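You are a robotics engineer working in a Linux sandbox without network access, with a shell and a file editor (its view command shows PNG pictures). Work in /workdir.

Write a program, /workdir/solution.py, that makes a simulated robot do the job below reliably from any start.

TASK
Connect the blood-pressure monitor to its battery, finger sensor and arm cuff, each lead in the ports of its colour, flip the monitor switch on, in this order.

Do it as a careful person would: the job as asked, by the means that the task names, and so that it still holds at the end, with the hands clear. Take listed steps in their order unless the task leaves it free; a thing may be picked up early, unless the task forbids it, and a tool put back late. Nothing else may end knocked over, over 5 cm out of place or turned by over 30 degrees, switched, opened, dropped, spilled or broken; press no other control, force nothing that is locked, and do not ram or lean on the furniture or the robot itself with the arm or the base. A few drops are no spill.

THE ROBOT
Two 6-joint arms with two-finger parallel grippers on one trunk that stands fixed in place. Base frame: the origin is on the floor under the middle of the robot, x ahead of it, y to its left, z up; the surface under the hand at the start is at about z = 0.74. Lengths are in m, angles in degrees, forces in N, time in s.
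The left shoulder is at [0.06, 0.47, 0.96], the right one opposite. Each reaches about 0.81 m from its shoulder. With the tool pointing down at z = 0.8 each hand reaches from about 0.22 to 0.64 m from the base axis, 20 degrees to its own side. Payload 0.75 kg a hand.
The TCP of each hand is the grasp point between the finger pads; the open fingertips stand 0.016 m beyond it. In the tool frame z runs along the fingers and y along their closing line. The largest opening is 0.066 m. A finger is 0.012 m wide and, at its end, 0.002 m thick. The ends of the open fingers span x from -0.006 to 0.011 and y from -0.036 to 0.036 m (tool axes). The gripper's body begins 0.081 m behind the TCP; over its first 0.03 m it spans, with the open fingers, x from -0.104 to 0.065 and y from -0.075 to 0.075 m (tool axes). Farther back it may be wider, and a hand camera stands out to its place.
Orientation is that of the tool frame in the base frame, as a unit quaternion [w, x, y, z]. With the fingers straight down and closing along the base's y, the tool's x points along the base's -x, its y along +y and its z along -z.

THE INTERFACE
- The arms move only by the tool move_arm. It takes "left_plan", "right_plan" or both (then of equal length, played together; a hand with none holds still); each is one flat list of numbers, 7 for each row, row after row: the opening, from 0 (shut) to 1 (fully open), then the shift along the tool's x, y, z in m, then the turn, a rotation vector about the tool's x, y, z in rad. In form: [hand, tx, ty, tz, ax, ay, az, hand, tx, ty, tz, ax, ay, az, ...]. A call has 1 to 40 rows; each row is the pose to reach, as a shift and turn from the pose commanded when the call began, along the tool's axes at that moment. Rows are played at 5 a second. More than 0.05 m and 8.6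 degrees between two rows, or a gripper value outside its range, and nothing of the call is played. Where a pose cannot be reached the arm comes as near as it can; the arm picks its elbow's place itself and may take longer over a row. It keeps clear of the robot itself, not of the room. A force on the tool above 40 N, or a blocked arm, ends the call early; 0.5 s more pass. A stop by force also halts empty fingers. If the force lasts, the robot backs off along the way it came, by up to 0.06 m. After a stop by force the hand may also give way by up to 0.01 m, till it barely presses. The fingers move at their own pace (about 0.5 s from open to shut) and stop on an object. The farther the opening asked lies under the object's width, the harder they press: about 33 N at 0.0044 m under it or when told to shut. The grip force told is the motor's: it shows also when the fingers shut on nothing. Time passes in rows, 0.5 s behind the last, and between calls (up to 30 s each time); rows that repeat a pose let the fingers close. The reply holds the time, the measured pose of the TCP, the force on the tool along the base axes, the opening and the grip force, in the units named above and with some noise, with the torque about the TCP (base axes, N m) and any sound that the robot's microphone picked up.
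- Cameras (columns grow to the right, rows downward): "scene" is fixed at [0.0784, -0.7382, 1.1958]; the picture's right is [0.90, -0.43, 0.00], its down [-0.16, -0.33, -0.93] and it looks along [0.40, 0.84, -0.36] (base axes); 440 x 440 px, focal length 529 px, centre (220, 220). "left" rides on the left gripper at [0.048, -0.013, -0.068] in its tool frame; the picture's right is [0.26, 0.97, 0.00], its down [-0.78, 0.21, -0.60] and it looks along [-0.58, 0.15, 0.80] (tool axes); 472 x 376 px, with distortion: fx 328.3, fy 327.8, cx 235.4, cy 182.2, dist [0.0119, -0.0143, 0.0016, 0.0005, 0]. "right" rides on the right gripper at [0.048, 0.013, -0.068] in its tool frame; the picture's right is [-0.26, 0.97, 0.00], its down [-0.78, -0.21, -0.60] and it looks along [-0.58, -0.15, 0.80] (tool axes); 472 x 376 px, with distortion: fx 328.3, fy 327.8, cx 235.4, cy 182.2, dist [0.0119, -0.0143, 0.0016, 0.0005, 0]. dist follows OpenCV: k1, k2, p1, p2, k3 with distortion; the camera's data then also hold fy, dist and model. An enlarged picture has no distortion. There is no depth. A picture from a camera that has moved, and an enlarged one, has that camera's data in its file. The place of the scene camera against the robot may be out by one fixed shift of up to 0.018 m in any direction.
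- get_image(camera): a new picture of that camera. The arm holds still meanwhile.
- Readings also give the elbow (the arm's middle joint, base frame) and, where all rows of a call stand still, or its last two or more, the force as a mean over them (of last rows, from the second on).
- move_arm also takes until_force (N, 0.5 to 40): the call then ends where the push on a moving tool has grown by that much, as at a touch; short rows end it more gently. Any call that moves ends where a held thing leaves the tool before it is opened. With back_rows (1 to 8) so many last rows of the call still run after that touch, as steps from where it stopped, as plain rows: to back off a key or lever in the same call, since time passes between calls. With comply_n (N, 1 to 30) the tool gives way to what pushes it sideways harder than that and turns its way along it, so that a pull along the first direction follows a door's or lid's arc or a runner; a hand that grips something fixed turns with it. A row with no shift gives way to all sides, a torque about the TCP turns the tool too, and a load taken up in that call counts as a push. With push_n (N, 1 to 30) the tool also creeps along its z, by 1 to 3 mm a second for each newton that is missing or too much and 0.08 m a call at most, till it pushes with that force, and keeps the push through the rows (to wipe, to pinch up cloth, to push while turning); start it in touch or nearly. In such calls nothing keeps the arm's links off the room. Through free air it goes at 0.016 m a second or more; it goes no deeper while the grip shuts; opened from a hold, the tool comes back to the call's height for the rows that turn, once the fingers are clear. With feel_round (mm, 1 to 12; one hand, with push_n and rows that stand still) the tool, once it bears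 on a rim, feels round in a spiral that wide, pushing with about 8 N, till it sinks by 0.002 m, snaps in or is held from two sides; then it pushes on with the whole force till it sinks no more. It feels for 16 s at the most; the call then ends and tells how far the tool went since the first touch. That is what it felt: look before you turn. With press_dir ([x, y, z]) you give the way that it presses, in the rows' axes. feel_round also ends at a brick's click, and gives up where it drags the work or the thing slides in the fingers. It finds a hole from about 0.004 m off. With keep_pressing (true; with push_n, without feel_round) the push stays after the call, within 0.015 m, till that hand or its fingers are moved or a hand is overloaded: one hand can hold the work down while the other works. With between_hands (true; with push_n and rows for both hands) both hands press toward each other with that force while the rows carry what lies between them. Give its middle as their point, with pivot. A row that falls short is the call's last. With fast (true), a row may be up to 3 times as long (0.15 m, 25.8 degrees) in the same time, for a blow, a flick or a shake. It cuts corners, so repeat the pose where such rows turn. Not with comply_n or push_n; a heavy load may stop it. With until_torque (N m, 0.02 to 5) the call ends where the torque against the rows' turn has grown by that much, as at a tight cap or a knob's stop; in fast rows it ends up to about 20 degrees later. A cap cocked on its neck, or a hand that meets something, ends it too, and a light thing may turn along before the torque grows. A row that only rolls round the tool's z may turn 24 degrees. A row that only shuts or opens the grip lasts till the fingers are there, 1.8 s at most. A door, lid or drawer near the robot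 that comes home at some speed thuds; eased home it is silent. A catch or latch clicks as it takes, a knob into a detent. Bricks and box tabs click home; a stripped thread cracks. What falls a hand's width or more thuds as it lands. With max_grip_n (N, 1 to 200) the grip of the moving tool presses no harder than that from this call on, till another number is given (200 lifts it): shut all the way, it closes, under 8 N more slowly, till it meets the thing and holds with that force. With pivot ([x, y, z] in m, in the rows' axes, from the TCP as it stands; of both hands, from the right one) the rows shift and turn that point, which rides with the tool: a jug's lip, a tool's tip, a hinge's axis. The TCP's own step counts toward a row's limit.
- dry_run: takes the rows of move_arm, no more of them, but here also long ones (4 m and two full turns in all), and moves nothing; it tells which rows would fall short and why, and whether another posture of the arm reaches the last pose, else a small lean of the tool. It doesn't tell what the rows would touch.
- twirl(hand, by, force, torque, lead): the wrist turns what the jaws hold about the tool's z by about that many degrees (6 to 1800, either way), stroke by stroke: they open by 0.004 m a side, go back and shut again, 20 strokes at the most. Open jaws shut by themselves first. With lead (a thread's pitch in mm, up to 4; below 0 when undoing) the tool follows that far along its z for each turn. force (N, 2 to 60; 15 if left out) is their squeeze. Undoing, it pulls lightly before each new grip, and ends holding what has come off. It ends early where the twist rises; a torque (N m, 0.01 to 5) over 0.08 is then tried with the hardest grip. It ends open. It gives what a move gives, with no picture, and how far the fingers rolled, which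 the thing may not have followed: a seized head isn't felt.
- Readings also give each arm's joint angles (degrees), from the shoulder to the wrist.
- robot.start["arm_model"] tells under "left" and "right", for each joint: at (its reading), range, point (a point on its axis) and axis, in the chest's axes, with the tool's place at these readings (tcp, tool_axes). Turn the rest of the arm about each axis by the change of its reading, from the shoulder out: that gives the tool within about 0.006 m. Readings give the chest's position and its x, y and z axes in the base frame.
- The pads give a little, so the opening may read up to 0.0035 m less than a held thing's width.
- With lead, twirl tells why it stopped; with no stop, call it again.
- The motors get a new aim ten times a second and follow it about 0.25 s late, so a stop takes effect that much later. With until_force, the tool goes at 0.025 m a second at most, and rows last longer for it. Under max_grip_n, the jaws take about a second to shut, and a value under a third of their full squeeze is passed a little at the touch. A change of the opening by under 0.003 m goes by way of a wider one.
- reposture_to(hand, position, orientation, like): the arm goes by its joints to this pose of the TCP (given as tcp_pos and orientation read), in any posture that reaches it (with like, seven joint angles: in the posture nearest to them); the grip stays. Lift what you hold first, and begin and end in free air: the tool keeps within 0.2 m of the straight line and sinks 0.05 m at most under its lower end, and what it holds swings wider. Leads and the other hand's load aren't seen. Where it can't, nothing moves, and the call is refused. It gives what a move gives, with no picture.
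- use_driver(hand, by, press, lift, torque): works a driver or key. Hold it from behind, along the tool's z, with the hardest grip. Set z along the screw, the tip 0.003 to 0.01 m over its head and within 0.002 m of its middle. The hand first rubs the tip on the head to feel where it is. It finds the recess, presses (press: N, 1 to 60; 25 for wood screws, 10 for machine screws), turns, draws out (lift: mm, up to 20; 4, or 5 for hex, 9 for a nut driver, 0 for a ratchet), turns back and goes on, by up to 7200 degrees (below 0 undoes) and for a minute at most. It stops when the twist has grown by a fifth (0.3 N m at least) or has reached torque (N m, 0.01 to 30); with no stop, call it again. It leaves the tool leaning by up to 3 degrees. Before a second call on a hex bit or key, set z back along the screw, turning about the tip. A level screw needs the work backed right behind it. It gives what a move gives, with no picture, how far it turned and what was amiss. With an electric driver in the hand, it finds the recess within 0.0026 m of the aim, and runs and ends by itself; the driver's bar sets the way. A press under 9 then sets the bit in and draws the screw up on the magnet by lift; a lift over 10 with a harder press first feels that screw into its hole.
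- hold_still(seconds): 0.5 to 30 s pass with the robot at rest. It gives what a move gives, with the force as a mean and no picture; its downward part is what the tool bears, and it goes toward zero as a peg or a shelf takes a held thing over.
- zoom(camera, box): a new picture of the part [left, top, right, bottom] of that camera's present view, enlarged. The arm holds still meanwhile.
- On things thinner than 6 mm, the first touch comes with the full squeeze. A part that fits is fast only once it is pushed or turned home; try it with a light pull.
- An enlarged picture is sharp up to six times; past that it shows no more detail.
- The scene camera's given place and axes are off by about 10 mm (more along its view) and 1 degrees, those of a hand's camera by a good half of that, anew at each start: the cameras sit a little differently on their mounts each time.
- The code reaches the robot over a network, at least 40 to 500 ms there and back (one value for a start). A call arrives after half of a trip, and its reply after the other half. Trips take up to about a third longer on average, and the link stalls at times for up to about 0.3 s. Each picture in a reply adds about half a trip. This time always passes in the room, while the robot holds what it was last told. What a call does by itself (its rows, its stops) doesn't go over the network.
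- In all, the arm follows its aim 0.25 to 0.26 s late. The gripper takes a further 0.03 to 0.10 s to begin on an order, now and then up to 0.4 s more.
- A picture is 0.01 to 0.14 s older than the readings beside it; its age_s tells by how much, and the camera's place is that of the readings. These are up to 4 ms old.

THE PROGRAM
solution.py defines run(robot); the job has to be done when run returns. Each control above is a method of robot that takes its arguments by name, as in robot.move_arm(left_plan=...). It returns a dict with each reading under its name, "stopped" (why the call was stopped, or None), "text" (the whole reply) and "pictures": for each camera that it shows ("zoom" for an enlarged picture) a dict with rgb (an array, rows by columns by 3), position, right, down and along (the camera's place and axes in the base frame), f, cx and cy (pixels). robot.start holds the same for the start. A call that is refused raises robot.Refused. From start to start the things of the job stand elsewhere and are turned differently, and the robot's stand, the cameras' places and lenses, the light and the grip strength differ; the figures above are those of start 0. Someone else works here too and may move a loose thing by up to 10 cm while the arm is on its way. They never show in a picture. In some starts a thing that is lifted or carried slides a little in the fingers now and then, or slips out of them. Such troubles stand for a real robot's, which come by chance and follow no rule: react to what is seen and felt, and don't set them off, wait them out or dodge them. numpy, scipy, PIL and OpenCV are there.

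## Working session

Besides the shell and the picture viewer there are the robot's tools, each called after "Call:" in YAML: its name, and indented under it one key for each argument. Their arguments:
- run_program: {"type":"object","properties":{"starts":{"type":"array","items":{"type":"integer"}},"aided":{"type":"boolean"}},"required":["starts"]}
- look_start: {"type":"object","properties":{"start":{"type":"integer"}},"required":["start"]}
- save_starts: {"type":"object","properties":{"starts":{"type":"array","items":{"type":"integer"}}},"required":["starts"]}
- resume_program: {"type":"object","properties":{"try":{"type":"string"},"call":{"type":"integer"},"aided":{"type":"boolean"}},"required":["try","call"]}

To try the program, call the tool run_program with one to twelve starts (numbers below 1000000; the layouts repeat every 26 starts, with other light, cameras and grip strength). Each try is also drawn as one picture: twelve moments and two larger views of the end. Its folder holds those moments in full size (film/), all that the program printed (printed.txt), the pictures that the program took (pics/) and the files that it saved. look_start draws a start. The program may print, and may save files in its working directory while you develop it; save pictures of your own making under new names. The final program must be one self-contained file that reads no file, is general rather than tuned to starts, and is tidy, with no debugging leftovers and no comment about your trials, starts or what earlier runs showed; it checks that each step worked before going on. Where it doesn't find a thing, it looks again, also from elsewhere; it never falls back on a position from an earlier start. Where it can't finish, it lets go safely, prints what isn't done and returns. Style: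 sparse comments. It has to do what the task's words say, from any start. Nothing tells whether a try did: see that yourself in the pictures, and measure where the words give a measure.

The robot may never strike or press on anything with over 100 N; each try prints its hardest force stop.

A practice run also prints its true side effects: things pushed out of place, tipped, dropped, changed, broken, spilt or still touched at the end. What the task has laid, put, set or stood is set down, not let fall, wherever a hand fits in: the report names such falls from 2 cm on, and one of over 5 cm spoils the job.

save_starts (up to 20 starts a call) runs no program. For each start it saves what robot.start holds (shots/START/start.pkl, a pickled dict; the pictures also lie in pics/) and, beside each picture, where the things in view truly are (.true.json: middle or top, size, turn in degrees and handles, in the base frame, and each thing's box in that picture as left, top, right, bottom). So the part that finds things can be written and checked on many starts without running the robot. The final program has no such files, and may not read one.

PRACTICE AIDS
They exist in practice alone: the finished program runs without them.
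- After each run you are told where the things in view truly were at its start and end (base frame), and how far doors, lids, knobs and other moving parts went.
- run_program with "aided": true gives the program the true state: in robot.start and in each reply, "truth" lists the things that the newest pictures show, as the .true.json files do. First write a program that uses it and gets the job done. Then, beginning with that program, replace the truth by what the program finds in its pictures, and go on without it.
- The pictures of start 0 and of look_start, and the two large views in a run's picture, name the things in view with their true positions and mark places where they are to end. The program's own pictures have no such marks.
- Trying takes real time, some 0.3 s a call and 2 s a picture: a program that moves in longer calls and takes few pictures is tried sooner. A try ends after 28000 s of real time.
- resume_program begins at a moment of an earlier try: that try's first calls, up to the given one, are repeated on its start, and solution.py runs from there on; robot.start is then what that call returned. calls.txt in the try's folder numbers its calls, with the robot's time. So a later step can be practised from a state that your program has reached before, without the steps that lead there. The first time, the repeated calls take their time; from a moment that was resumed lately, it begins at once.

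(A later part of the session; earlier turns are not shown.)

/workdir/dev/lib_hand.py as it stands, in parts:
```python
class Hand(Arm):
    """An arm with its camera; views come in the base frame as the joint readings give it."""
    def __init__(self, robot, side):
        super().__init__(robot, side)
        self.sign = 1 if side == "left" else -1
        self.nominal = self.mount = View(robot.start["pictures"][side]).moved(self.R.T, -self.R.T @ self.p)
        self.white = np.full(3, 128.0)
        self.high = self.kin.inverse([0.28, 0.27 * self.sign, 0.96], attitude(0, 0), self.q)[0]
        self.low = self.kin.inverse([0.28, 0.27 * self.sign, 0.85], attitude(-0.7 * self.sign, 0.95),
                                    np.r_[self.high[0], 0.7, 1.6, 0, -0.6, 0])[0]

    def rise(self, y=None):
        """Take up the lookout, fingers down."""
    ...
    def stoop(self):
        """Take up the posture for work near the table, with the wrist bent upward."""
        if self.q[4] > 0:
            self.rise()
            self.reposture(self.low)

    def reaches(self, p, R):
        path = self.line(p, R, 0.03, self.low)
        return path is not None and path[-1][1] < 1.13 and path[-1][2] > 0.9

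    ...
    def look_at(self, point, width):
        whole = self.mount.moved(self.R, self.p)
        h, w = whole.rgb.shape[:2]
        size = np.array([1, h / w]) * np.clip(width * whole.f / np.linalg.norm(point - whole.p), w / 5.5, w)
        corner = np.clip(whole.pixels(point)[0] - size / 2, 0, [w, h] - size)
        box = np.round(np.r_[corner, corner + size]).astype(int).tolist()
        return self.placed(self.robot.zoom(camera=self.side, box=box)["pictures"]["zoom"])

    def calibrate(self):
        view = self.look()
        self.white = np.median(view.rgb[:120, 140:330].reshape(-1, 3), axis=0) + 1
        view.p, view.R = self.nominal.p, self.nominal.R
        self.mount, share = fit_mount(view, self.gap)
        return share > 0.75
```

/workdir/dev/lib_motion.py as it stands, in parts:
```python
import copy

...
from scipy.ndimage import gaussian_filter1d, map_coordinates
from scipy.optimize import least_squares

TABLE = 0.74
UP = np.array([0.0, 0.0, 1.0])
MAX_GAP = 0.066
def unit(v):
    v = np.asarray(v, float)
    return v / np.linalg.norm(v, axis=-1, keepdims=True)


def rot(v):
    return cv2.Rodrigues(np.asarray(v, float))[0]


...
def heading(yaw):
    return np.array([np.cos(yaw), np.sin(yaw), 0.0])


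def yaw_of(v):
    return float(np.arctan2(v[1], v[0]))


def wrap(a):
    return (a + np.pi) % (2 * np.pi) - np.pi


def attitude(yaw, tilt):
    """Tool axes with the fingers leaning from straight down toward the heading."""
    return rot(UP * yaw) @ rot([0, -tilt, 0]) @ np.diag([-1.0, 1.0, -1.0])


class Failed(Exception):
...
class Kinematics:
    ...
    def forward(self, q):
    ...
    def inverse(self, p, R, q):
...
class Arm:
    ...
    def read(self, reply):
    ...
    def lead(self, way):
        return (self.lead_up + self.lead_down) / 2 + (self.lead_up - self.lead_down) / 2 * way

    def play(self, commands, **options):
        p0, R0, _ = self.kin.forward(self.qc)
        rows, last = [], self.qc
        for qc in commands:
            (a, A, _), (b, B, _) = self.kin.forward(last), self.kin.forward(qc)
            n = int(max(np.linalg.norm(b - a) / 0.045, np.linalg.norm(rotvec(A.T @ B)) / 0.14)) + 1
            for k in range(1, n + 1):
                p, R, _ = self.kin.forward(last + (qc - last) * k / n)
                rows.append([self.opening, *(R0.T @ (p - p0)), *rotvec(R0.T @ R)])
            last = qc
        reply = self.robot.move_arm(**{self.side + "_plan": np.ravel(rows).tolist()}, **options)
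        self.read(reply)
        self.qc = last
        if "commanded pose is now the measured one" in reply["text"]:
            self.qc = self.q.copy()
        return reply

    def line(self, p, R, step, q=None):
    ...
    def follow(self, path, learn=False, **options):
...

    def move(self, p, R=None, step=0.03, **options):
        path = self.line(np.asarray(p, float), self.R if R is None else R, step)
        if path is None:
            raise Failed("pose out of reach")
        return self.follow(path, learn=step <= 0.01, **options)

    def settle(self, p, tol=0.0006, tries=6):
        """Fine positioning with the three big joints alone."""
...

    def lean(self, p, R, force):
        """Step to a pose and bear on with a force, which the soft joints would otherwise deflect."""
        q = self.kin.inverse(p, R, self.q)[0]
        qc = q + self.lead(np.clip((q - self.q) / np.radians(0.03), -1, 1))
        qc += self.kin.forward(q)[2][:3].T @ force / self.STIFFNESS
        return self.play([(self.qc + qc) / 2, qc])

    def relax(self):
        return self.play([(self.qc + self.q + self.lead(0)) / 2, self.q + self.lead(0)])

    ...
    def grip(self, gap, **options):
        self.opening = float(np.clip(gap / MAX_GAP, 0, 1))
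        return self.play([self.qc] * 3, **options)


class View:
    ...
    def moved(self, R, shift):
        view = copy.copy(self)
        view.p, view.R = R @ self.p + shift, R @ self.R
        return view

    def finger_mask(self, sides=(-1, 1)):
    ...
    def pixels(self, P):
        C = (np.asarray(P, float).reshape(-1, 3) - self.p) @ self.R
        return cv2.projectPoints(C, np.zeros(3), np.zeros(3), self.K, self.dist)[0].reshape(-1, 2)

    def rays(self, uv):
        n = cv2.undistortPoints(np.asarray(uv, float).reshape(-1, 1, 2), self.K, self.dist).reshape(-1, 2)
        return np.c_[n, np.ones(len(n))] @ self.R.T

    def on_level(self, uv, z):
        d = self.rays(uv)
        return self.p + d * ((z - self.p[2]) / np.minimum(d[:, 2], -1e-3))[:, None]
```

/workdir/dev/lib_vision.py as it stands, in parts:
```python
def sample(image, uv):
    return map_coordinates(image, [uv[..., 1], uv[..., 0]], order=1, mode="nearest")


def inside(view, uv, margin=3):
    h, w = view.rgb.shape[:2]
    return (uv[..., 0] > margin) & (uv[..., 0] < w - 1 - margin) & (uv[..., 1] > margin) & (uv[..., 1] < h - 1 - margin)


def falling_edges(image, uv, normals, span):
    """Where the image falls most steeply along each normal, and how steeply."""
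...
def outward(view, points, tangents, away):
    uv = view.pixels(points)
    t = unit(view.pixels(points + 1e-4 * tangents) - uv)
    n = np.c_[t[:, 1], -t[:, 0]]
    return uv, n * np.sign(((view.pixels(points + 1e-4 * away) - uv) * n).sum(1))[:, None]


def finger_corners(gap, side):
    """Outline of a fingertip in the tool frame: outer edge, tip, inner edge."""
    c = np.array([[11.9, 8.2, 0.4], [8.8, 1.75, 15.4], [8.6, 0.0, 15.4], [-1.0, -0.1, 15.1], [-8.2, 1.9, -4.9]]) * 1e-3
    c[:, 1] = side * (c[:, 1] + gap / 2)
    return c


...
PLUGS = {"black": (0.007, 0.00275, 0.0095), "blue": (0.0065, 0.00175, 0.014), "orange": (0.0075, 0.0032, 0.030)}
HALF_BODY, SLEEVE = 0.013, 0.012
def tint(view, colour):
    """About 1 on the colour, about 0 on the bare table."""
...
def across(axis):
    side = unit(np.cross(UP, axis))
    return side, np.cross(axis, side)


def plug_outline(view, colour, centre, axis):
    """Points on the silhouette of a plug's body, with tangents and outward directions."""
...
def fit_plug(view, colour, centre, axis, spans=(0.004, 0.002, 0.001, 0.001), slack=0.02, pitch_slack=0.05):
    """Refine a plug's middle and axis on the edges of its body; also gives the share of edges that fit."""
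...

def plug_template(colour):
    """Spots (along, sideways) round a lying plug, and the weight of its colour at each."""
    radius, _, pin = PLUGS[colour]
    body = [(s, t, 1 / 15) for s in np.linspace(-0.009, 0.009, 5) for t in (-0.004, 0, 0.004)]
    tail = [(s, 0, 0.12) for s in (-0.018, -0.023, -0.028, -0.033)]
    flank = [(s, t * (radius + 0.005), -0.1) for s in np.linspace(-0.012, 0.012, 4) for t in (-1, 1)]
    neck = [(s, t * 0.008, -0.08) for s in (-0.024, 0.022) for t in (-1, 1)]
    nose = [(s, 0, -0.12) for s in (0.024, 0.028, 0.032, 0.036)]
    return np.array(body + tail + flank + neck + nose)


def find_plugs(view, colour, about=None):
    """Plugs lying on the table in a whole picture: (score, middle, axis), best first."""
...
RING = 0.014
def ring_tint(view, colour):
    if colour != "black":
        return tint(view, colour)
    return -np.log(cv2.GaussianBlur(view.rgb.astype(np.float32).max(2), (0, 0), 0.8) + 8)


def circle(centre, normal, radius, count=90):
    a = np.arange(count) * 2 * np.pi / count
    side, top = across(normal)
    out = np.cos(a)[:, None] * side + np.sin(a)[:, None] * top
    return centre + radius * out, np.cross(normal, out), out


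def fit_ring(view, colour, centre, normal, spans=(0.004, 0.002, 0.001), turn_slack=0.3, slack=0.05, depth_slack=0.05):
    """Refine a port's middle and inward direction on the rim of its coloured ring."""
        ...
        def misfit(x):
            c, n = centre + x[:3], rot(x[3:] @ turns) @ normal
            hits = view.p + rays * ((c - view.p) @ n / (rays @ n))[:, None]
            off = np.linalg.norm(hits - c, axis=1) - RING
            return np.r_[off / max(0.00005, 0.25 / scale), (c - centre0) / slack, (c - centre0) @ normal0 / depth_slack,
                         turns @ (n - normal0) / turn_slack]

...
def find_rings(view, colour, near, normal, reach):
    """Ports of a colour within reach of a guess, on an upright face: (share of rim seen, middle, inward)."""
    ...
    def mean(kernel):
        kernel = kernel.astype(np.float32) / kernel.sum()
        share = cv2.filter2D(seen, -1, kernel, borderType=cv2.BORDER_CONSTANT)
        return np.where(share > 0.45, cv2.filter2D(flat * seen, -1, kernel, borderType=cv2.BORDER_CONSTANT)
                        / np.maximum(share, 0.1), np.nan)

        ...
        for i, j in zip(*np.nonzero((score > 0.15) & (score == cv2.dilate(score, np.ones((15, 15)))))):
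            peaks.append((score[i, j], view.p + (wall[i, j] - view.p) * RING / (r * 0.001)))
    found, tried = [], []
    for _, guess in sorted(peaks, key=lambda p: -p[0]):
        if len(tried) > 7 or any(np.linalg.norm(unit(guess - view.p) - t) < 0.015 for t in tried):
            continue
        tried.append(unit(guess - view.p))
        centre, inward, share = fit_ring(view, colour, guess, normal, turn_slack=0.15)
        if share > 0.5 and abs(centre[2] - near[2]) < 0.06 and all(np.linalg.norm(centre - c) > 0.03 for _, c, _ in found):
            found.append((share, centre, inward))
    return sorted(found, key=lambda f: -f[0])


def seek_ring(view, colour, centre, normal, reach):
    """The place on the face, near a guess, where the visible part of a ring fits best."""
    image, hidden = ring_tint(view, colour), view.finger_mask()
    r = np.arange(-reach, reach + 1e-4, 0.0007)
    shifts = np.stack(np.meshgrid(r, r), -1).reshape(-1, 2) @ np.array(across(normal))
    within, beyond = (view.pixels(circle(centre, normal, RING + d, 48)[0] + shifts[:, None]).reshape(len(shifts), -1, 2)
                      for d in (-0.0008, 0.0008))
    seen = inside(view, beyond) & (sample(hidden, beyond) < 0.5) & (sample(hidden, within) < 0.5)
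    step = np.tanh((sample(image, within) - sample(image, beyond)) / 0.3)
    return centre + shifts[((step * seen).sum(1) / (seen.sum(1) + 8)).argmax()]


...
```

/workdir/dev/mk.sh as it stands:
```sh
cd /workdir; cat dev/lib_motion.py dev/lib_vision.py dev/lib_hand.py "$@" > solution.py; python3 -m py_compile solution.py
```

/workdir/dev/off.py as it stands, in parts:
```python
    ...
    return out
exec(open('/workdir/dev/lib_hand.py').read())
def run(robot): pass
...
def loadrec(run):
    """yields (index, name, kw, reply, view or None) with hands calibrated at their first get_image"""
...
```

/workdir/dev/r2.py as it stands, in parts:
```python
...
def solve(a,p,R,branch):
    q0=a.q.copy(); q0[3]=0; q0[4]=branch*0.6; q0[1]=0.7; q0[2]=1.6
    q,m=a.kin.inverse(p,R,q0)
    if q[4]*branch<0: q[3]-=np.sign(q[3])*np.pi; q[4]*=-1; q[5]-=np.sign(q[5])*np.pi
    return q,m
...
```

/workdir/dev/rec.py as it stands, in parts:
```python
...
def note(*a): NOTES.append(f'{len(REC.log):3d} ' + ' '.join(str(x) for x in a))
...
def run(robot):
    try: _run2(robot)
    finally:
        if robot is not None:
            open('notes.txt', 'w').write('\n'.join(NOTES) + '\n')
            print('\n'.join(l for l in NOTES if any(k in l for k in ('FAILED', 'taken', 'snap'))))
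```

```bash
cd /workdir/dev; python3 - <<'EOF'
s=open('lib_motion.py').read()
s=s.replace("from scipy.optimize import least_squares","from scipy.optimize import least_squares, nnls")
s=s.replace('''    def move(self, p, R=None, step=0.03, **options):
        path = self.line(np.asarray(p, float), self.R if R is None else R, step)
        if path is None:
            raise Failed("pose out of reach")
        return self.follow(path, learn=step <= 0.01, **options)
''','''    def move(self, p, R=None, step=0.03, touching=False):
        path = self.line(np.asarray(p, float), self.R if R is None else R, step)
        if path is None:
            raise Failed("pose out of reach")
        if self.follow(path, learn=step <= 0.01 and not touching)["stopped"] and not touching:
            raise Failed("stopped on the way")
''')
a,b=s.index("    def lean("),s.index("    def relax(")
s=s[:a]+'''    def creep(self, point, goal, axis, way, learn):
        """Bring a point of the tool toward a goal with the three big joints, none of which turns back."""
        weight = 4 * np.eye(3) - 3 * np.outer(axis, axis)
        q = self.q.copy()
        for _ in range(3):
            p, R, J = self.kin.forward(q)
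            J = J[:3, :3] + np.cross(J[3:, :3].T, R @ point).T
            wanted = goal - p - R @ point + J @ (q - self.q)[:3]
            q[:3] = self.q[:3] + way[:3] * nnls(weight @ J * way[:3], weight @ wanted)[0]
        qc = np.r_[(q + self.lead(way))[:3], self.qc[3:]]
        reply = self.play([self.qc + (qc - self.qc) * k for k in (0.4, 0.8, 1)])
        error = learn * np.r_[(q - self.q)[:3], 0, 0, 0]
        self.lead_up += error * (way > 0)
        self.lead_down += error * (way < 0)
        return reply

    def lean(self, p, R, way, force):
        """Step to a pose and bear on with a force, which the soft joints would otherwise deflect."""
        q = self.kin.inverse(p, R, self.q)[0]
        qc = q + self.lead(way) + self.kin.forward(q)[2][:3].T @ force / self.STIFFNESS
        return self.play([(self.qc + qc) / 2, qc])

'''+s[b:]
s=s.replace('''        reply = self.robot.move_arm(**{self.side + "_plan": np.ravel(rows).tolist()}, **options)
        self.read(reply)
        self.qc = last
''','''        reply = self.robot.move_arm(**{self.side + "_plan": np.ravel(rows).tolist()}, **options)
        self.read(reply)
        self.qc = last
''')
open('lib_motion.py','w').write(s)

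s=open('lib_vision.py').read()
s=s.replace('''def finger_corners(''','''def seek(view, image, outline, centre, reach):
    """The ray to an outline's middle, after shifting the outline to where it fits the picture best."""
    scale = view.f / np.linalg.norm(centre - view.p)
    uv, normals = outward(view, *outline)
    r = np.arange(-reach, reach + 1e-4, 0.0006)
    shifts = np.stack(np.meshgrid(r, r), -1).reshape(-1, 1, 2)
    within, beyond = (uv + scale * (shifts + d * normals) for d in (-0.0009, 0.0009))
    hidden = view.finger_mask()
    seen = inside(view, beyond) & (sample(hidden, beyond) < 0.5) & (sample(hidden, within) < 0.5)
    step = np.tanh((sample(image, within) - sample(image, beyond)) / 0.3)
    best = ((step * seen).sum(1) / (seen.sum(1) + 0.2 * len(uv))).argmax()
    return unit(view.rays(view.pixels(centre) + scale * shifts[best])[0])


def finger_corners(''',1)
s=s.replace('''def plug_template(''','''def refind_plug(view, colour, centre, axis, reach):
    ray = seek(view, tint(view, colour), plug_outline(view, colour, centre, axis), centre, reach)
    return fit_plug(view, colour, view.p + ray * np.linalg.norm(centre - view.p), axis, (0.002, 0.002, 0.001, 0.001))


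def plug_template(''',1)
s=s.replace("turns @ (n - normal0) / turn_slack]","turns @ (n - normal0) / [turn_slack, min(turn_slack, 0.05)]]")
s=s.replace('''        if share > 0.5 and abs(centre[2] - near[2]) < 0.06 and all(np.linalg.norm(centre - c) > 0.03 for _, c, _ in found):
            found.append((share, centre, inward))
''','''        rim = view.pixels(circle(centre, inward, 1.25 * RING)[0])
        around = np.median([sample(view.rgb[..., k].astype(np.float32), rim) for k in range(3)], axis=1) / view.white
        plain = np.ptp(around) < 0.3 * around.max() and abs(centre[2] - near[2]) < 0.035
        if share > 0.5 and plain and all(np.linalg.norm(centre - c) > 0.03 for _, c, _ in found):
            found.append((share - 3 * abs(centre[2] - near[2]), centre, inward))
''')
s=s[:s.index('def seek_ring')]+'''def refind_ring(view, colour, centre, normal, reach, **slacks):
    ray = seek(view, ring_tint(view, colour), circle(centre, normal, RING, 60), centre, reach)
    return fit_ring(view, colour, view.p + ray * ((centre - view.p) @ normal) / (ray @ normal), normal, **slacks)


def held_axis(tilt):
    """In the tool frame, the axis of a level plug held with the tool at this tilt."""
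    return np.array([-np.cos(tilt), 0.0, np.sin(tilt)])


def rims(colour, centre, tilt):
    """Points round the rear and the front rim of a held plug's body, and their outward directions."""
    a, axis, side = np.arange(60) * np.pi / 30, held_axis(tilt), np.array([0.0, 1.0, 0.0])
    out = np.tile(np.cos(a)[:, None] * side + np.sin(a)[:, None] * np.cross(axis, side), (2, 1))
    return centre + (HALF_BODY - 0.0003) * np.repeat([-1, 1], len(a))[:, None] * axis + PLUGS[colour][0] * out, out


def fit_held(view, colour, centre, tilt):
    """Refine a plug between the fingers, in the tool frame; also gives the share of each rim that fits."""
    p, R, _ = view.hand
    image, hidden = ring_tint(view, colour), view.finger_mask()
    view = view.moved(R.T, -R.T @ p)
    sight, scale = unit((centre - view.p) * [1, 0, 1]), view.f / np.linalg.norm(centre - view.p)
    x, end = np.r_[centre, tilt], np.repeat([-1, 1], 60)
    for span in (0.0012, 0.0008, 0.0005):
        points, out = rims(colour, x[:3], x[3])
        uv, normals = outward(view, points, np.cross(held_axis(x[3]), out), out)
        edges, steep = falling_edges(image, uv, normals, span * scale)
        shown = (end * (unit(view.p - points) * out).sum(1) > 0) & inside(view, uv) & (sample(hidden, uv) < 0.5)
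        ok = shown & (steep > 0.015) & (np.linalg.norm(edges - uv, axis=1) < 0.95 * span * scale)

        def misfit(x):
            off = ((view.pixels(rims(colour, x[:3], x[3])[0]) - edges) * normals).sum(1) * ok
            return np.r_[off / (0.0001 * scale), (x[:3] - centre) / 0.0005, (x[3] - tilt) / 0.02]

        def placed(u):
            return np.r_[centre + u[0] * np.cross(sight, [0, 1, 0]) + [0, u[1], 0], tilt + u[2]]

        start = [(x[:3] - centre) @ np.cross(sight, [0, 1, 0]), x[1] - centre[1], x[3] - tilt]
        fit = least_squares(lambda u: misfit(placed(u)), start, loss="cauchy", x_scale=[1e-3, 1e-3, 0.05], max_nfev=20)
        x = placed(fit.x)
    good = ok & (np.abs(fit.fun[:len(ok)]) < 2.5)
    return x[:3], x[3], good.reshape(2, -1).sum(1) / np.maximum(shown.reshape(2, -1).sum(1), 6)


ROCKER = np.array([0.0107, 0.016, 0.0036])


def find_rocker(view, height, yaw):
    """The green rocker: the middle of its top, its axes, and how far along it the "I" lies."""
    rgb = cv2.GaussianBlur(view.rgb.astype(np.float32), (0, 0), 0.7) / view.white
    green = (rgb[..., 1] - rgb[..., [0, 2]].max(2)) / (rgb[..., 1] + 0.1) > 0.2
    outlines, tree = cv2.findContours(green.astype(np.uint8), cv2.RETR_CCOMP, cv2.CHAIN_APPROX_NONE)
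    if not outlines:
        return None
    k = int(np.argmax([cv2.contourArea(c) for c in outlines]))
    uv = outlines[k][:, 0].astype(float)
    if len(uv) < 50 or not inside(view, uv).all():
        return None
    a = np.arange(36) * np.pi / 18
    ways = np.c_[np.cos(a), np.sin(a)]
    corners = np.array([[i, j, m] for i in (-1, 1) for j in (-1, 1) for m in (-1, 1)]) * (ROCKER - 0.0008)

    def axes(x):
        return rot(UP * x[3]) @ rot([x[4], x[5], 0])

    def misfit(x):
        extent = (view.pixels(x[:3] + corners @ axes(x).T) @ ways.T).max(0)
        off = (extent - (uv @ ways.T).max(0) - 0.5) * np.linalg.norm(x[:3] - view.p) / view.f + 0.0008
        return np.r_[off, 0.002 * x[5]]

    fit = least_squares(misfit, np.r_[view.on_level(uv.mean(0)[None], height)[0], yaw, 0, 0], x_scale=[1e-3] * 3 + [0.05] * 3)
    if np.std(fit.fun) > 0.0005:
        return None
    R = axes(fit.x)
    top = fit.x[:3] + ROCKER[2] * R[:, 2]
    marks = sorted((c[:, 0] for c, t in zip(outlines, tree[0]) if t[3] == k), key=len)[-2:]
    marks = [(view.on_level(m, top[2]) - top) @ R[:, 1] for m in marks]
    return top, R, min(marks, key=np.ptp).mean() if len(marks) == 2 else None
'''
open('lib_vision.py','w').write(s)
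s=open('lib_hand.py').read()
s=s.replace("[0.28, 0.27 * self.sign, 0.96], attitude(0, 0)","[0.29, 0.24 * self.sign, 0.97], attitude(0, 0)")
s=s.replace("path[-1][1] < 1.13 and path[-1][2] > 0.9","path[-1][1] < 1.1 and path[-1][2] > 0.9")
open('lib_hand.py','w').write(s)
EOF
cat > main.py <<'EOF'


TILT = np.radians(45)
LEADS = {"black": "battery", "blue": "finger sensor", "orange": "arm cuff"}
LOOKOUTS = (0.26, 0.08, -0.08, -0.26)
PORT_HEIGHT = TABLE + 0.045


def facing(axis, tilt=TILT):
    """Tool axes for a plug that points along the axis."""
    return rot(UP * yaw_of(axis)) @ rot([0, -np.arcsin(axis[2]), 0]) @ attitude(0, tilt)


def level(axis):
    return heading(yaw_of(axis))


def grasp_point(colour, centre, axis):
    return centre - 0.0045 * axis + (0.018 - PLUGS[colour][0]) * across(axis)[1]


class Port:
    def __init__(self, colour, centre):
        self.colour, self.centre, self.axis, self.taken = colour, centre, heading(0), False

    def measure(self, hand):
        """Close looks with the open hand."""
        centre, axis = self.centre, level(self.axis)
        for back in (0.10, 0.08, 0.08):
            hand.move(centre - back * axis + 0.06 * UP, facing(axis))
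            found = find_rings(hand.look(), self.colour, centre, axis, 0.05)
            if not found:
                break
            _, guess, inward = max(found, key=lambda f: f[0] - 3 * np.linalg.norm(f[1] - centre))
            place, inward, share = refind_ring(hand.look_at(guess, 0.06), self.colour, guess, level(inward), 0.003,
                                               spans=(0.004, 0.003, 0.002, 0.001))
            note('port', place * 1e3, inward * 57.3, round(share, 2))  #D
            if share < 0.7 or inward[0] < 0.75 or abs(inward[2]) > 0.17:
                break
            if np.linalg.norm(place - centre) < 0.035 and inward @ axis > np.cos(0.15):
                self.centre, self.axis = place, inward
                return
            centre, axis = place, level(inward)
        raise Failed("port not seen")

    def track(self, view, reach, depth_slack):
        centre, _, share = refind_ring(view, self.colour, self.centre, self.axis, reach, spans=(0.002, 0.001, 0.001),
                                       turn_slack=0.002, depth_slack=depth_slack)
        note('track', (centre - self.centre) * 1e3, round(share, 2))  #D
        if share < 0.14 or abs((centre - self.centre) @ self.axis) > 0.015:
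            raise Failed("port lost from sight")
        self.centre = centre


class Plug:
    """A plug in a hand; its middle and tilt are in the tool frame."""

    def __init__(self, hand, colour, centre, axis):
        self.hand, self.colour = hand, colour
        self.radius, _, self.pin = PLUGS[colour]
        self.centre, axis = hand.R.T @ (centre - hand.p) * [1, 0, 1], hand.R.T @ axis
        self.tilt = np.arctan2(axis[2], -axis[0])
        self.trail = [(hand.p, hand.R)]

    def tip(self):
        return self.centre + (HALF_BODY + self.pin) * held_axis(self.tilt)

    def held(self):
        return self.hand.gap > 2 * self.radius - 0.004

    def look(self, first=False):
        """A picture past the plug, after making sure that it still sits as it was gripped."""
        hand = self.hand
        if not self.held() or hand.gap > 2 * self.radius + 0.0005:
            raise Failed("plug not gripped cleanly")
        view = hand.look_at(hand.p + hand.R @ self.centre + 0.005 * UP, 0.06)
        centre, tilt, shares = fit_held(view, self.colour, self.centre, self.tilt)
        slid = np.linalg.norm(centre - self.centre - HALF_BODY * (held_axis(tilt) - held_axis(self.tilt)))
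        note('held', centre * 1e3, round(np.degrees(tilt), 1), (shares * 100).astype(int), round(slid * 1e3, 2))  #D
        if shares[0] < 0.3 or slid > (0.0012 if first else 0.0006):
            raise Failed("plug slid in the fingers")
        if first:
            self.centre, self.tilt = centre, tilt
        p, R, _ = view.hand
        view.load = p + rims(self.colour, self.centre, self.tilt)[0] @ R.T
        return view

    def offset(self, port):
        """How deep the pin's tip is in the port, and how far it is off its axis."""
        off = self.hand.p + self.hand.R @ self.tip() - port.centre
        return off @ port.axis, off - (off @ port.axis) * port.axis

    def carry(self, p, R=None):
        self.hand.move(p, R, step=0.015)
        self.trail.append((self.hand.p, self.hand.R))

    def line_up(self, port):
        """Stand off the port with the wrist already set for the entry; gives each joint's way in."""
        hand, R = self.hand, facing(port.axis, self.tilt)
        path = hand.line(port.centre + 0.003 * port.axis - R @ self.tip(), R, 0.02)
        if path is None:
            raise Failed("port out of reach")
        q = path[-1]
        way = np.sign(np.linalg.solve(hand.kin.forward(q)[2], np.r_[port.axis, 0, 0, 0]))
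        for _ in range(4):
            p, R, J = hand.kin.forward(q)
            q[:3] += np.linalg.solve(J[:3, :3], port.centre - 0.05 * port.axis - p - R @ self.tip())
        hand.move(*hand.kin.forward(q)[:2], step=0.01)
        return way

    def enter(self, port, way):
        """Close in on the hole by eye, then feed the pin in; true once it is past the rim."""
        hand = self.hand
        port.track(self.look(), 0.016, 0.003)
        for back, reach, slack in ((0.03, 0.01, 0.002), (0.016, 0.005, 0.00002), (0.009, 0, 0), (0.005, 0.004, 0.00002)):
            hand.creep(self.tip(), port.centre - back * port.axis, port.axis, way, 0.8 if back > 0.01 else 0.5)
            if reach:
                port.track(self.look(), reach, slack)
            note('aim', round(self.offset(port)[0] * 1e3, 1), self.offset(port)[1] * 1e3)  #D
        depth, aside = self.offset(port)
        if np.linalg.norm(aside) > 0.003:
            return False
        for goal in np.arange(max(depth + 0.0015, -0.003), 0.0061, 0.0015):
            hand.creep(self.tip(), port.centre + goal * port.axis + 0.0003 * UP, port.axis, way, 0)
            depth, aside = self.offset(port)
            note('  feed', round(goal * 1e3, 1), round(depth * 1e3, 1), aside * 1e3, hand.force, hand.heard)  #D
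            if depth > 0.004 or goal - depth > 0.0025:
                break
        if depth < 0.003 and "snap" not in hand.heard:
            r = hand.play([hand.qc] * 3, push_n=7, feel_round=3, press_dir=held_axis(self.tilt).tolist())
            depth, aside = self.offset(port)
            note('  FEEL', round(depth * 1e3, 1), aside * 1e3, hand.heard, r['stopped'][:90], r['time_s'])  #D
        return depth > 0.002

    def seat(self, port, way):
        """Press along the pin's axis, harder wherever it stalls, till it snaps home."""
        hand, R = self.hand, self.hand.R
        depth, step, force = self.offset(port)[0], 0.002, 2.0
        for _ in range(40):
            if "snap" in hand.heard:
                return True
            if force > 22 or depth > self.pin + 0.007:
                break
            reply = hand.lean(hand.p + step * port.axis, R, way, force * port.axis)
            gain, depth = self.offset(port)[0] - depth, self.offset(port)[0]
            note('  push', round(force), round(step * 1e3, 1), round(depth * 1e3, 1), self.offset(port)[1] * 1e3, hand.force, hand.heard, 'STOP' if reply['stopped'] else '')  #D
            force += 3 * (gain < 0.001)
            step = np.clip(gain + 0.0005, 0.001, 0.003)
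        return False

    def insert(self, port):
        hand = self.hand
        for _ in range(3):
            way = self.line_up(port)
            try:
                if self.enter(port, way) and self.seat(port, way):
                    port.taken = True
                    return
            finally:
                hand.relax()
                if not port.taken:
                    hand.move(hand.p - (max(self.offset(port)[0], -0.02) + 0.03) * port.axis, step=0.004, touching=True)
        raise Failed("plug would not go home")

    def put_back(self):
        if self.held():
            for p, R in self.trail[:0:-1]:
                self.hand.move(p, R, step=0.015, touching=True)
            self.set_down(*self.trail[0])

    def set_down(self, p, R):
        self.hand.move(p - 0.002 * UP, R, step=0.005, touching=True)
        self.hand.relax()


def let_go(hand):
    hand.grip(0.028)
    hand.move(hand.p - 0.025 * level(hand.R[:, 2]) + 0.045 * UP, step=0.012, touching=True)


def pick(hand, colour, centre, axis, side):
    """Find the plug again from close by and shut the fingers on it."""
    hand.opening = 1.0
    hand.move(centre - 0.07 * axis + 0.07 * UP, facing(axis))
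    found = [f for f in find_plugs(hand.look(), colour, yaw_of(axis))
             if np.linalg.norm(f[1] - centre) < 0.09 and f[1][2] < TABLE + 0.03][:2]
    note('plugs', *[(round(f[0], 2), (f[1] * 1e3).astype(int).tolist(), int(np.degrees(yaw_of(f[2])))) for f in found])  #D
    if not found:
        raise Failed("plug not seen")
    _, centre, axis = max(found, key=lambda f: side * f[1][1] if side else -np.linalg.norm(f[1] - centre))
    centre, axis, share = refind_plug(hand.look_at(centre, 0.06), colour, centre, axis, 0.004)
    for k in range(5):
        note('plug', hand.R.T @ (centre - hand.p) * 1e3, hand.R.T @ axis * 57.3, round(share, 2))  #D
        if share < 0.35:
            raise Failed("plug not clear")
        goal = grasp_point(colour, centre, axis)
        if k == 4 or k > 1 and np.linalg.norm(goal - hand.p) < 0.002:
            break
        hand.opening = (0.03 if k else 0.042) / MAX_GAP
        if k == 0:
            hand.move(goal + 0.02 * UP - 0.01 * axis, facing(level(axis)), 0.01)
        elif k == 1:
            hand.move(goal + 0.002 * UP, facing(axis), 0.005)
        if k:
            hand.settle(goal, 0.001, 2)
        centre, axis, share = refind_plug(hand.look_at(centre, 0.065), colour, centre, axis, 0.007 if k else 0.014)
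    plug = Plug(hand, colour, centre, axis)
    note('lying', plug.centre * 1e3, round(np.degrees(plug.tilt), 1))  #D
    hand.grip(0)
    return plug


class Job:
    def __init__(self, robot):
        self.hands = [Hand(robot, "left"), Hand(robot, "right")]
        self.ports = {colour: [] for colour in LEADS}
        self.near = {}

    def lookout(self, y):
        hand, other = self.hands if y > 0 else self.hands[::-1]
        other.rise()
        hand.rise(y - 0.04 * hand.sign)
        return hand.look()

    def prepare(self):
        for hand in self.hands[::-1]:
            hand.rise()
        for hand in self.hands:
            hand.calibrate()
        self.survey(LEADS)

    def survey(self, colours):
        views = [self.lookout(y) for y in LOOKOUTS]
        for colour in colours:
            rings = [f for y, view in zip(LOOKOUTS, views)
                     for f in find_rings(view, colour, np.array([0.52, y, PORT_HEIGHT]), heading(0), 0.13)]
            note(colour, *[(round(f[0], 2), (f[1] * 1e3).astype(int).tolist()) for f in rings])  #D
            ports = [p for p in self.ports[colour] if p.taken]
            for _, centre, _ in sorted(rings, key=lambda f: -f[0]):
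                if all(abs(centre[1] - p.centre[1]) > 0.06 for p in ports):
                    ports.append(Port(colour, centre))
            self.ports[colour] = sorted(ports[:2], key=lambda p: -p.centre[1])
            plugs = max((self.lying(view, colour) for view in views), key=lambda found: sum(f[0] for f in found))
            self.near[colour] = np.mean([f[1][1] for f in plugs]) if plugs else 0.0

    def lying(self, view, colour):
        taken = [unit(p.centre - HALF_BODY * p.axis - view.p) for p in self.ports[colour] if p.taken]
        return [(score, np.r_[c[:2], TABLE + 0.007], level(a)) for score, c, a in find_plugs(view, colour)
                if c[2] < TABLE + 0.035 and all(np.linalg.norm(unit(c - view.p) - t) > 0.08 for t in taken)][:2 - len(taken)]

    def loose_plugs(self, colour):
        for y in [np.clip(self.near[colour], -0.3, 0.3), *LOOKOUTS]:
            view = self.lookout(y)
            found = self.lying(view, colour)
            note('loose', round(y, 2), *[(round(s, 2), (c * 1e3).astype(int).tolist(), int(np.degrees(yaw_of(a)))) for s, c, a in found])  #D
            if found:
                return view, sorted((f[1:] for f in found), key=lambda f: -f[0][1])
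        raise Failed("plug not found")

    def take(self, hand):
        self.hands[hand.sign > 0].rise()
        hand.stoop()

    def free_spot(self, view, colour, centre, axis, hands):
        """The nearest clear place, and a heading, at which all these hands can grip a plug."""
        clutter = np.maximum.reduce([tint(view, c) > 0.4 for c in LEADS if c != colour]).astype(np.float32)
        patch = np.array([[x, y, 0] for x in np.arange(-0.04, 0.041, 0.004) for y in np.arange(-0.028, 0.029, 0.004)])
        others = [c for _, c, _ in find_plugs(view, colour) if np.linalg.norm((c - centre)[:2]) > 0.02]
        spots = [np.array([x, y, centre[2]]) for x in np.arange(0.33, 0.44, 0.02) for y in np.arange(-0.3, 0.31, 0.01)]
        costs = [np.linalg.norm(s - centre) + 2 * sample(clutter, view.pixels(s + patch)).mean()
                 + sum(np.linalg.norm((s - c)[:2]) < 0.05 for c in others) for s in spots]
        for i in np.argsort(costs)[:150]:
            for yaw in np.radians([0, 15, -15, 30, -30]):
                if all(h.reaches(spots[i] + [0.015, -0.015 * h.sign, 0.01], attitude(yaw, TILT)) for h in hands):
                    return spots[i], heading(yaw)
        raise Failed("no place for the plug")

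    def hand_over(self, view, colour, centre, axis, side, wanted):
        """Lay a plug where the wanted hand can get at it."""
        hand = self.hands[wanted.sign > 0]
        if not hand.reaches(grasp_point(colour, centre, axis), facing(axis)):
            raise Failed("plug out of reach")
        spot, way = self.free_spot(view, colour, centre, axis, self.hands)
        note('hand over', spot * 1e3, way)  #D
        self.take(hand)
        plug = pick(hand, colour, centre, axis, side)
        try:
            goal, R = hand.p + spot - centre, rot(UP * wrap(yaw_of(way) - yaw_of(hand.R[:, 2]))) @ hand.R
            plug.carry(hand.p + 0.02 * UP)
            plug.carry(goal + 0.02 * UP, R)
            plug.set_down(goal, R)
        except Failed:
            plug.put_back()
            raise
        finally:
            let_go(hand)
        self.near[colour] = spot[1]

    def connect_end(self, colour):
        ports = [p for p in self.ports[colour] if not p.taken]
        view, plugs = self.loose_plugs(colour)
        side = 0
        if len(plugs) == 2 == len(ports):
            k = int(np.linalg.norm(ports[1].centre - plugs[1][0]) < np.linalg.norm(ports[0].centre - plugs[0][0]))
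            if (ports[k].centre[1] - plugs[1 - k][0][1]) * (1 - 2 * k) < 0:
                k = 1 - k
            side, port, (centre, axis) = 1 - 2 * k, ports[k], plugs[k]
            self.near[colour] = plugs[1 - k][0][1]
        else:
            centre, axis = plugs[0]
            port = min(ports, key=lambda p: np.linalg.norm(p.centre - centre))
        hand = self.hands[int(port.centre[1] < {"black": -0.03, "blue": 0.06, "orange": -0.03}[colour])]
        if not hand.reaches(grasp_point(colour, centre, axis), facing(axis)):
            return self.hand_over(view, colour, centre, axis, side, hand)
        self.take(hand)
        port.measure(hand)
        plug = pick(hand, colour, centre, axis, side)
        try:
            plug.carry(hand.p + 0.033 * UP)
            plug.look(first=True)
            if abs(hand.p[1] - port.centre[1]) > 0.07:
                lane = min(p.centre[0] for ports in self.ports.values() for p in ports) - 0.115
                if hand.p[0] > lane:
                    plug.carry([lane, *hand.p[1:]])
                plug.carry([hand.p[0], port.centre[1], hand.p[2]], facing(port.axis))
            plug.insert(port)
        except Failed:
            plug.put_back()
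            raise
        finally:
            let_go(hand)

    def connect(self, colour):
        for _ in range(5):
            if sum(p.taken for p in self.ports[colour]) == 2:
                return True
            note('==', colour, 'call', len(REC.log))  #D
            try:
                if len(self.ports[colour]) < 2:
                    raise Failed("port not found")
                self.connect_end(colour)
            except Failed as error:
                note('FAILED', colour, error)  #D
                if "port" in str(error):
                    self.survey([colour])
        return sum(p.taken for p in self.ports[colour]) == 2

    def switch_on(self):
        trio = min(itertools.product(*self.ports.values()), key=lambda t: np.ptp([p.centre[1] for p in t]))
        axis = level(sum(p.axis for p in trio))
        guess = np.mean([p.centre for p in trio], axis=0) + 0.04 * axis + 0.13 * UP
        for hand in self.hands:
            hand.rise()
        hand = self.hands[int(guess[1] < 0.12)]
        for aside in (-0.05, 0.05, -0.12):
            target = guess + aside * across(axis)[0]
            way = level(target - hand.kin.points[0])
            hand.move(target - 0.12 * way + 0.10 * UP, attitude(yaw_of(way), 0.55))
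            found = find_rocker(hand.look(), guess[2], yaw_of(axis))
            if found:
                break
        else:
            raise Failed("switch not found")
        top, R, _ = found
        way = level(top - hand.kin.points[0])
        pose, finger = attitude(yaw_of(way), TILT), np.array([0.0087, 0, 0.0154])

        def observe():
            found = find_rocker(hand.look_at(top, 0.075), top[2], yaw_of(R[:, 0]))
            note('rocker', found and (found[0] * 1e3, found[1][2] * 57.3, found[2]))  #D
            if not found or found[2] is None:
                raise Failed("switch not clear")
            return found

        for attempt in range(3):
            hand.opening = 1.0
            hand.move(top - 0.035 * way + 0.05 * UP, pose, 0.015)
            top, R, mark = observe()
            if R[2, 1] * mark < 0:
                return True
            spot = top + np.sign(mark) * 0.0105 * R[:, 1]
            hand.opening = 0.0
            hand.move(spot + 0.012 * UP - pose @ finger, pose, 0.008)
            hand.settle(spot + 0.008 * UP - pose @ finger, 0.001, 2)
            hand.look_at(top, 0.075)  #D
            for down in np.arange(-0.004, 0.025, 0.004):
                hand.move(spot - down * UP - pose @ finger, pose, 0.004, touching=True)
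                note('  press', down, (hand.p + hand.R @ finger - spot) * 1e3, hand.force, hand.heard)  #D
                if hand.heard:
                    break
            hand.move(hand.p + 0.025 * UP, pose, 0.012)
        return False


def run(robot):
    job = Job(robot)
    job.prepare()
    for colour in LEADS:
        job.connect(colour)
    job.lookout(0.0)  #D
    note('taken', [p.taken for c in LEADS for p in job.ports[c]])  #D
    note('taken switch', job.switch_on())  #D
    for hand in job.hands:
        hand.rise()
EOF
sed -i 's/^import copy$/import copy\nimport itertools/' lib_motion.py
sed -i "s/('FAILED', 'taken', 'snap')/('FAILED', 'taken', 'FEEL')/" rec.py
sh mk.sh dev/main.py dev/rec.py
cat > o1.py <<'EOF'
from off import *
Z={i:v for i,n,kw,r,v in loadrec('012') if v}
for i,col,c,t in((41,'black',[6.4,0,10.9],45),(43,'black',[6.4,0,10.9],45),(48,'black',[6.4,0,10.9],45),(55,'black',[6.4,0,10.9],45),(148,'black',[6.2,0,10.3],45.4),(162,'black',[6.2,0,10.3],45.4),(207,'blue',[6.4,0,11.5],45.1),(247,'blue',[9.8,0,13.3],45.7),(291,'blue',[5.7,0,12.3],44.9),(302,'blue',[5.7,0,12.3],44.9)):
    c,t,q=fit_held(Z[i],col,np.array(c)*1e-3,np.radians(t)); print(i,c*1e3,np.degrees(t).round(1),q)
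for i in(369,370,372,373): f=find_rocker(Z[i],0.915,0); print(f and (f[0]*1e3,f[1][2]*57.3,f[2]))
for i,y in((5,.27),(7,.09),(10,-.09),(12,-.27)):
  if i in Z:
    for col in PLUGS: print(i,col,[(round(s,2),(c*1e3).round(),round(np.degrees(yaw_of(n)))) for s,c,n in find_rings(Z[i],col,np.array([.52,y,.785]),heading(0),0.13)])
print(find_rings(Z[113],'black',np.array([.554,.126,.784]),heading(0),0.05))
f=find_rings(Z[113],'black',np.array([.554,.126,.784]),heading(0),0.05)[0]; print(refind_ring(Z[114],'black',f[1],heading(yaw_of(f[2])),0.003,spans=(0.004,0.003,0.002,0.001)))
print(refind_plug(Z[342],'orange',np.array([.469,.02,.75]),heading(-0.1),0.014))
EOF
python3 o1.py
```

```text
41 [ 6.1   0.41 10.73] 45.1 [0.7  0.76]
43 [ 5.86  0.34 10.59] 43.8 [0.7  0.24]
48 [ 6.75  0.29 11.1 ] 50.3 [0.62 0.93]
55 [ 6.76  0.19 11.11] 50.6 [0.65 1.  ]
148 [ 6.27  0.29 10.34] 44.2 [0.68 0.95]
162 [ 6.44  0.22 10.44] 45.9 [0.7  0.53]
207 [ 6.21 -0.38 11.41] 42.0 [0.61 0.75]
247 [ 7.88 -0.09 12.49] 44.1 [0.65 1.  ]
291 [ 5.33 -0.27 12.12] 43.8 [0.73 0.96]
302 [ 5.43 -0.23 12.17] 44.7 [0.73 1.  ]
(array([574.09,   0.05, 923.47]), array([ 3.14, -8.25, 56.62]), np.float64(-0.007649984780590901))
(array([571.2 ,  -1.92, 925.68]), array([ 3.47, -8.65, 56.54]), np.float64(-0.0071556429238558115))
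(array([568.67,  -5.08, 924.34]), array([ 5.19, -9.04, 56.34]), np.float64(-0.0068803210504081724))
(array([567.99,  -5.72, 925.19]), array([ 3.68, -8.88, 56.49]), np.float64(-0.006928172989521105))
5 black [(np.float64(1.0), array([508., 269., 786.]), -7), (np.float64(0.7), array([550., 273., 751.]), 0), (np.float64(0.46), array([498., 229., 755.]), 0)]
5 blue []
5 orange []
7 black [(np.float64(1.0), array([554., 127., 785.]), -9)]
7 blue []
7 orange [(np.float64(0.99), array([545.,  49., 780.]), -9)]
10 black [(np.float64(0.68), array([ 604., -132.,  762.]), 0)]
10 blue [(np.float64(0.99), array([ 530., -101.,  787.]), -2), (np.float64(0.98), array([524.,  21., 791.]), -3)]
10 orange [(np.float64(0.98), array([ 535., -257.,  777.]), -11), (np.float64(0.73), array([ 565., -272.,  753.]), -7)]
12 black [(np.float64(0.59), array([ 567., -418.,  767.]), -59)]
12 blue []
12 orange [(np.float64(0.99), array([ 532., -253.,  790.]), -12)]
[(np.float64(0.9832145536866883), array([0.53, 0.13, 0.79]), array([ 0.66,  0.03, -0.75]))]
(array([0.53, 0.13, 0.79]), array([ 0.99, -0.16,  0.04]), 1.0)
(array([0.45, 0.03, 0.75]), array([ 0.99, -0.16,  0.03]), 0.7619047619047619)
```

```bash
cd /workdir; ls; ls dev; ls runs; wc -l dev/*.py; cat mk.sh
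```

```text
__pycache__
dev
pics
runs
shots
solution.py
start0
a1.py
a2.py
a3.py
a4.py
a5.py
base.py
e1.py
h1.py
h2.py
hook.sh
k1.py
lastpics.py
lib_hand.py
lib_motion.py
lib_vision.py
m.png
m0.png
m4.png
m8.png
mA.png
main.py
mk.sh
mont.py
o1.py
off.py
p1.py
r1.py
r2.py
r3.py
rec.py
replay.py
s1.py
summ.py
t1.py
t2.py
t3.py
t4.py
t5.py
tr.py
util.py
v1.py
003_start0
004_start7
005_start8
006_start1
006_start8
007_start8
008_start8
009_start8
010_start8
011_start8
012_start17
013_start17
   12 dev/a1.py
   15 dev/a2.py
   15 dev/a3.py
   70 dev/a4.py
   16 dev/a5.py
   80 dev/base.py
    7 dev/e1.py
   12 dev/h1.py
    9 dev/h2.py
    8 dev/k1.py
    5 dev/lastpics.py
   60 dev/lib_hand.py
  253 dev/lib_motion.py
  379 dev/lib_vision.py
  404 dev/main.py
   13 dev/mont.py
   11 dev/o1.py
   50 dev/off.py
    8 dev/p1.py
   19 dev/r1.py
   34 dev/r2.py
   14 dev/r3.py
   62 dev/rec.py
   10 dev/replay.py
   15 dev/s1.py
   16 dev/summ.py
   30 dev/t1.py
   50 dev/t2.py
   60 dev/t3.py
   60 dev/t4.py
   46 dev/t5.py
   10 dev/tr.py
   26 dev/util.py
    3 dev/v1.py
 1882 totalcat: mk.sh: No such file or directory
```

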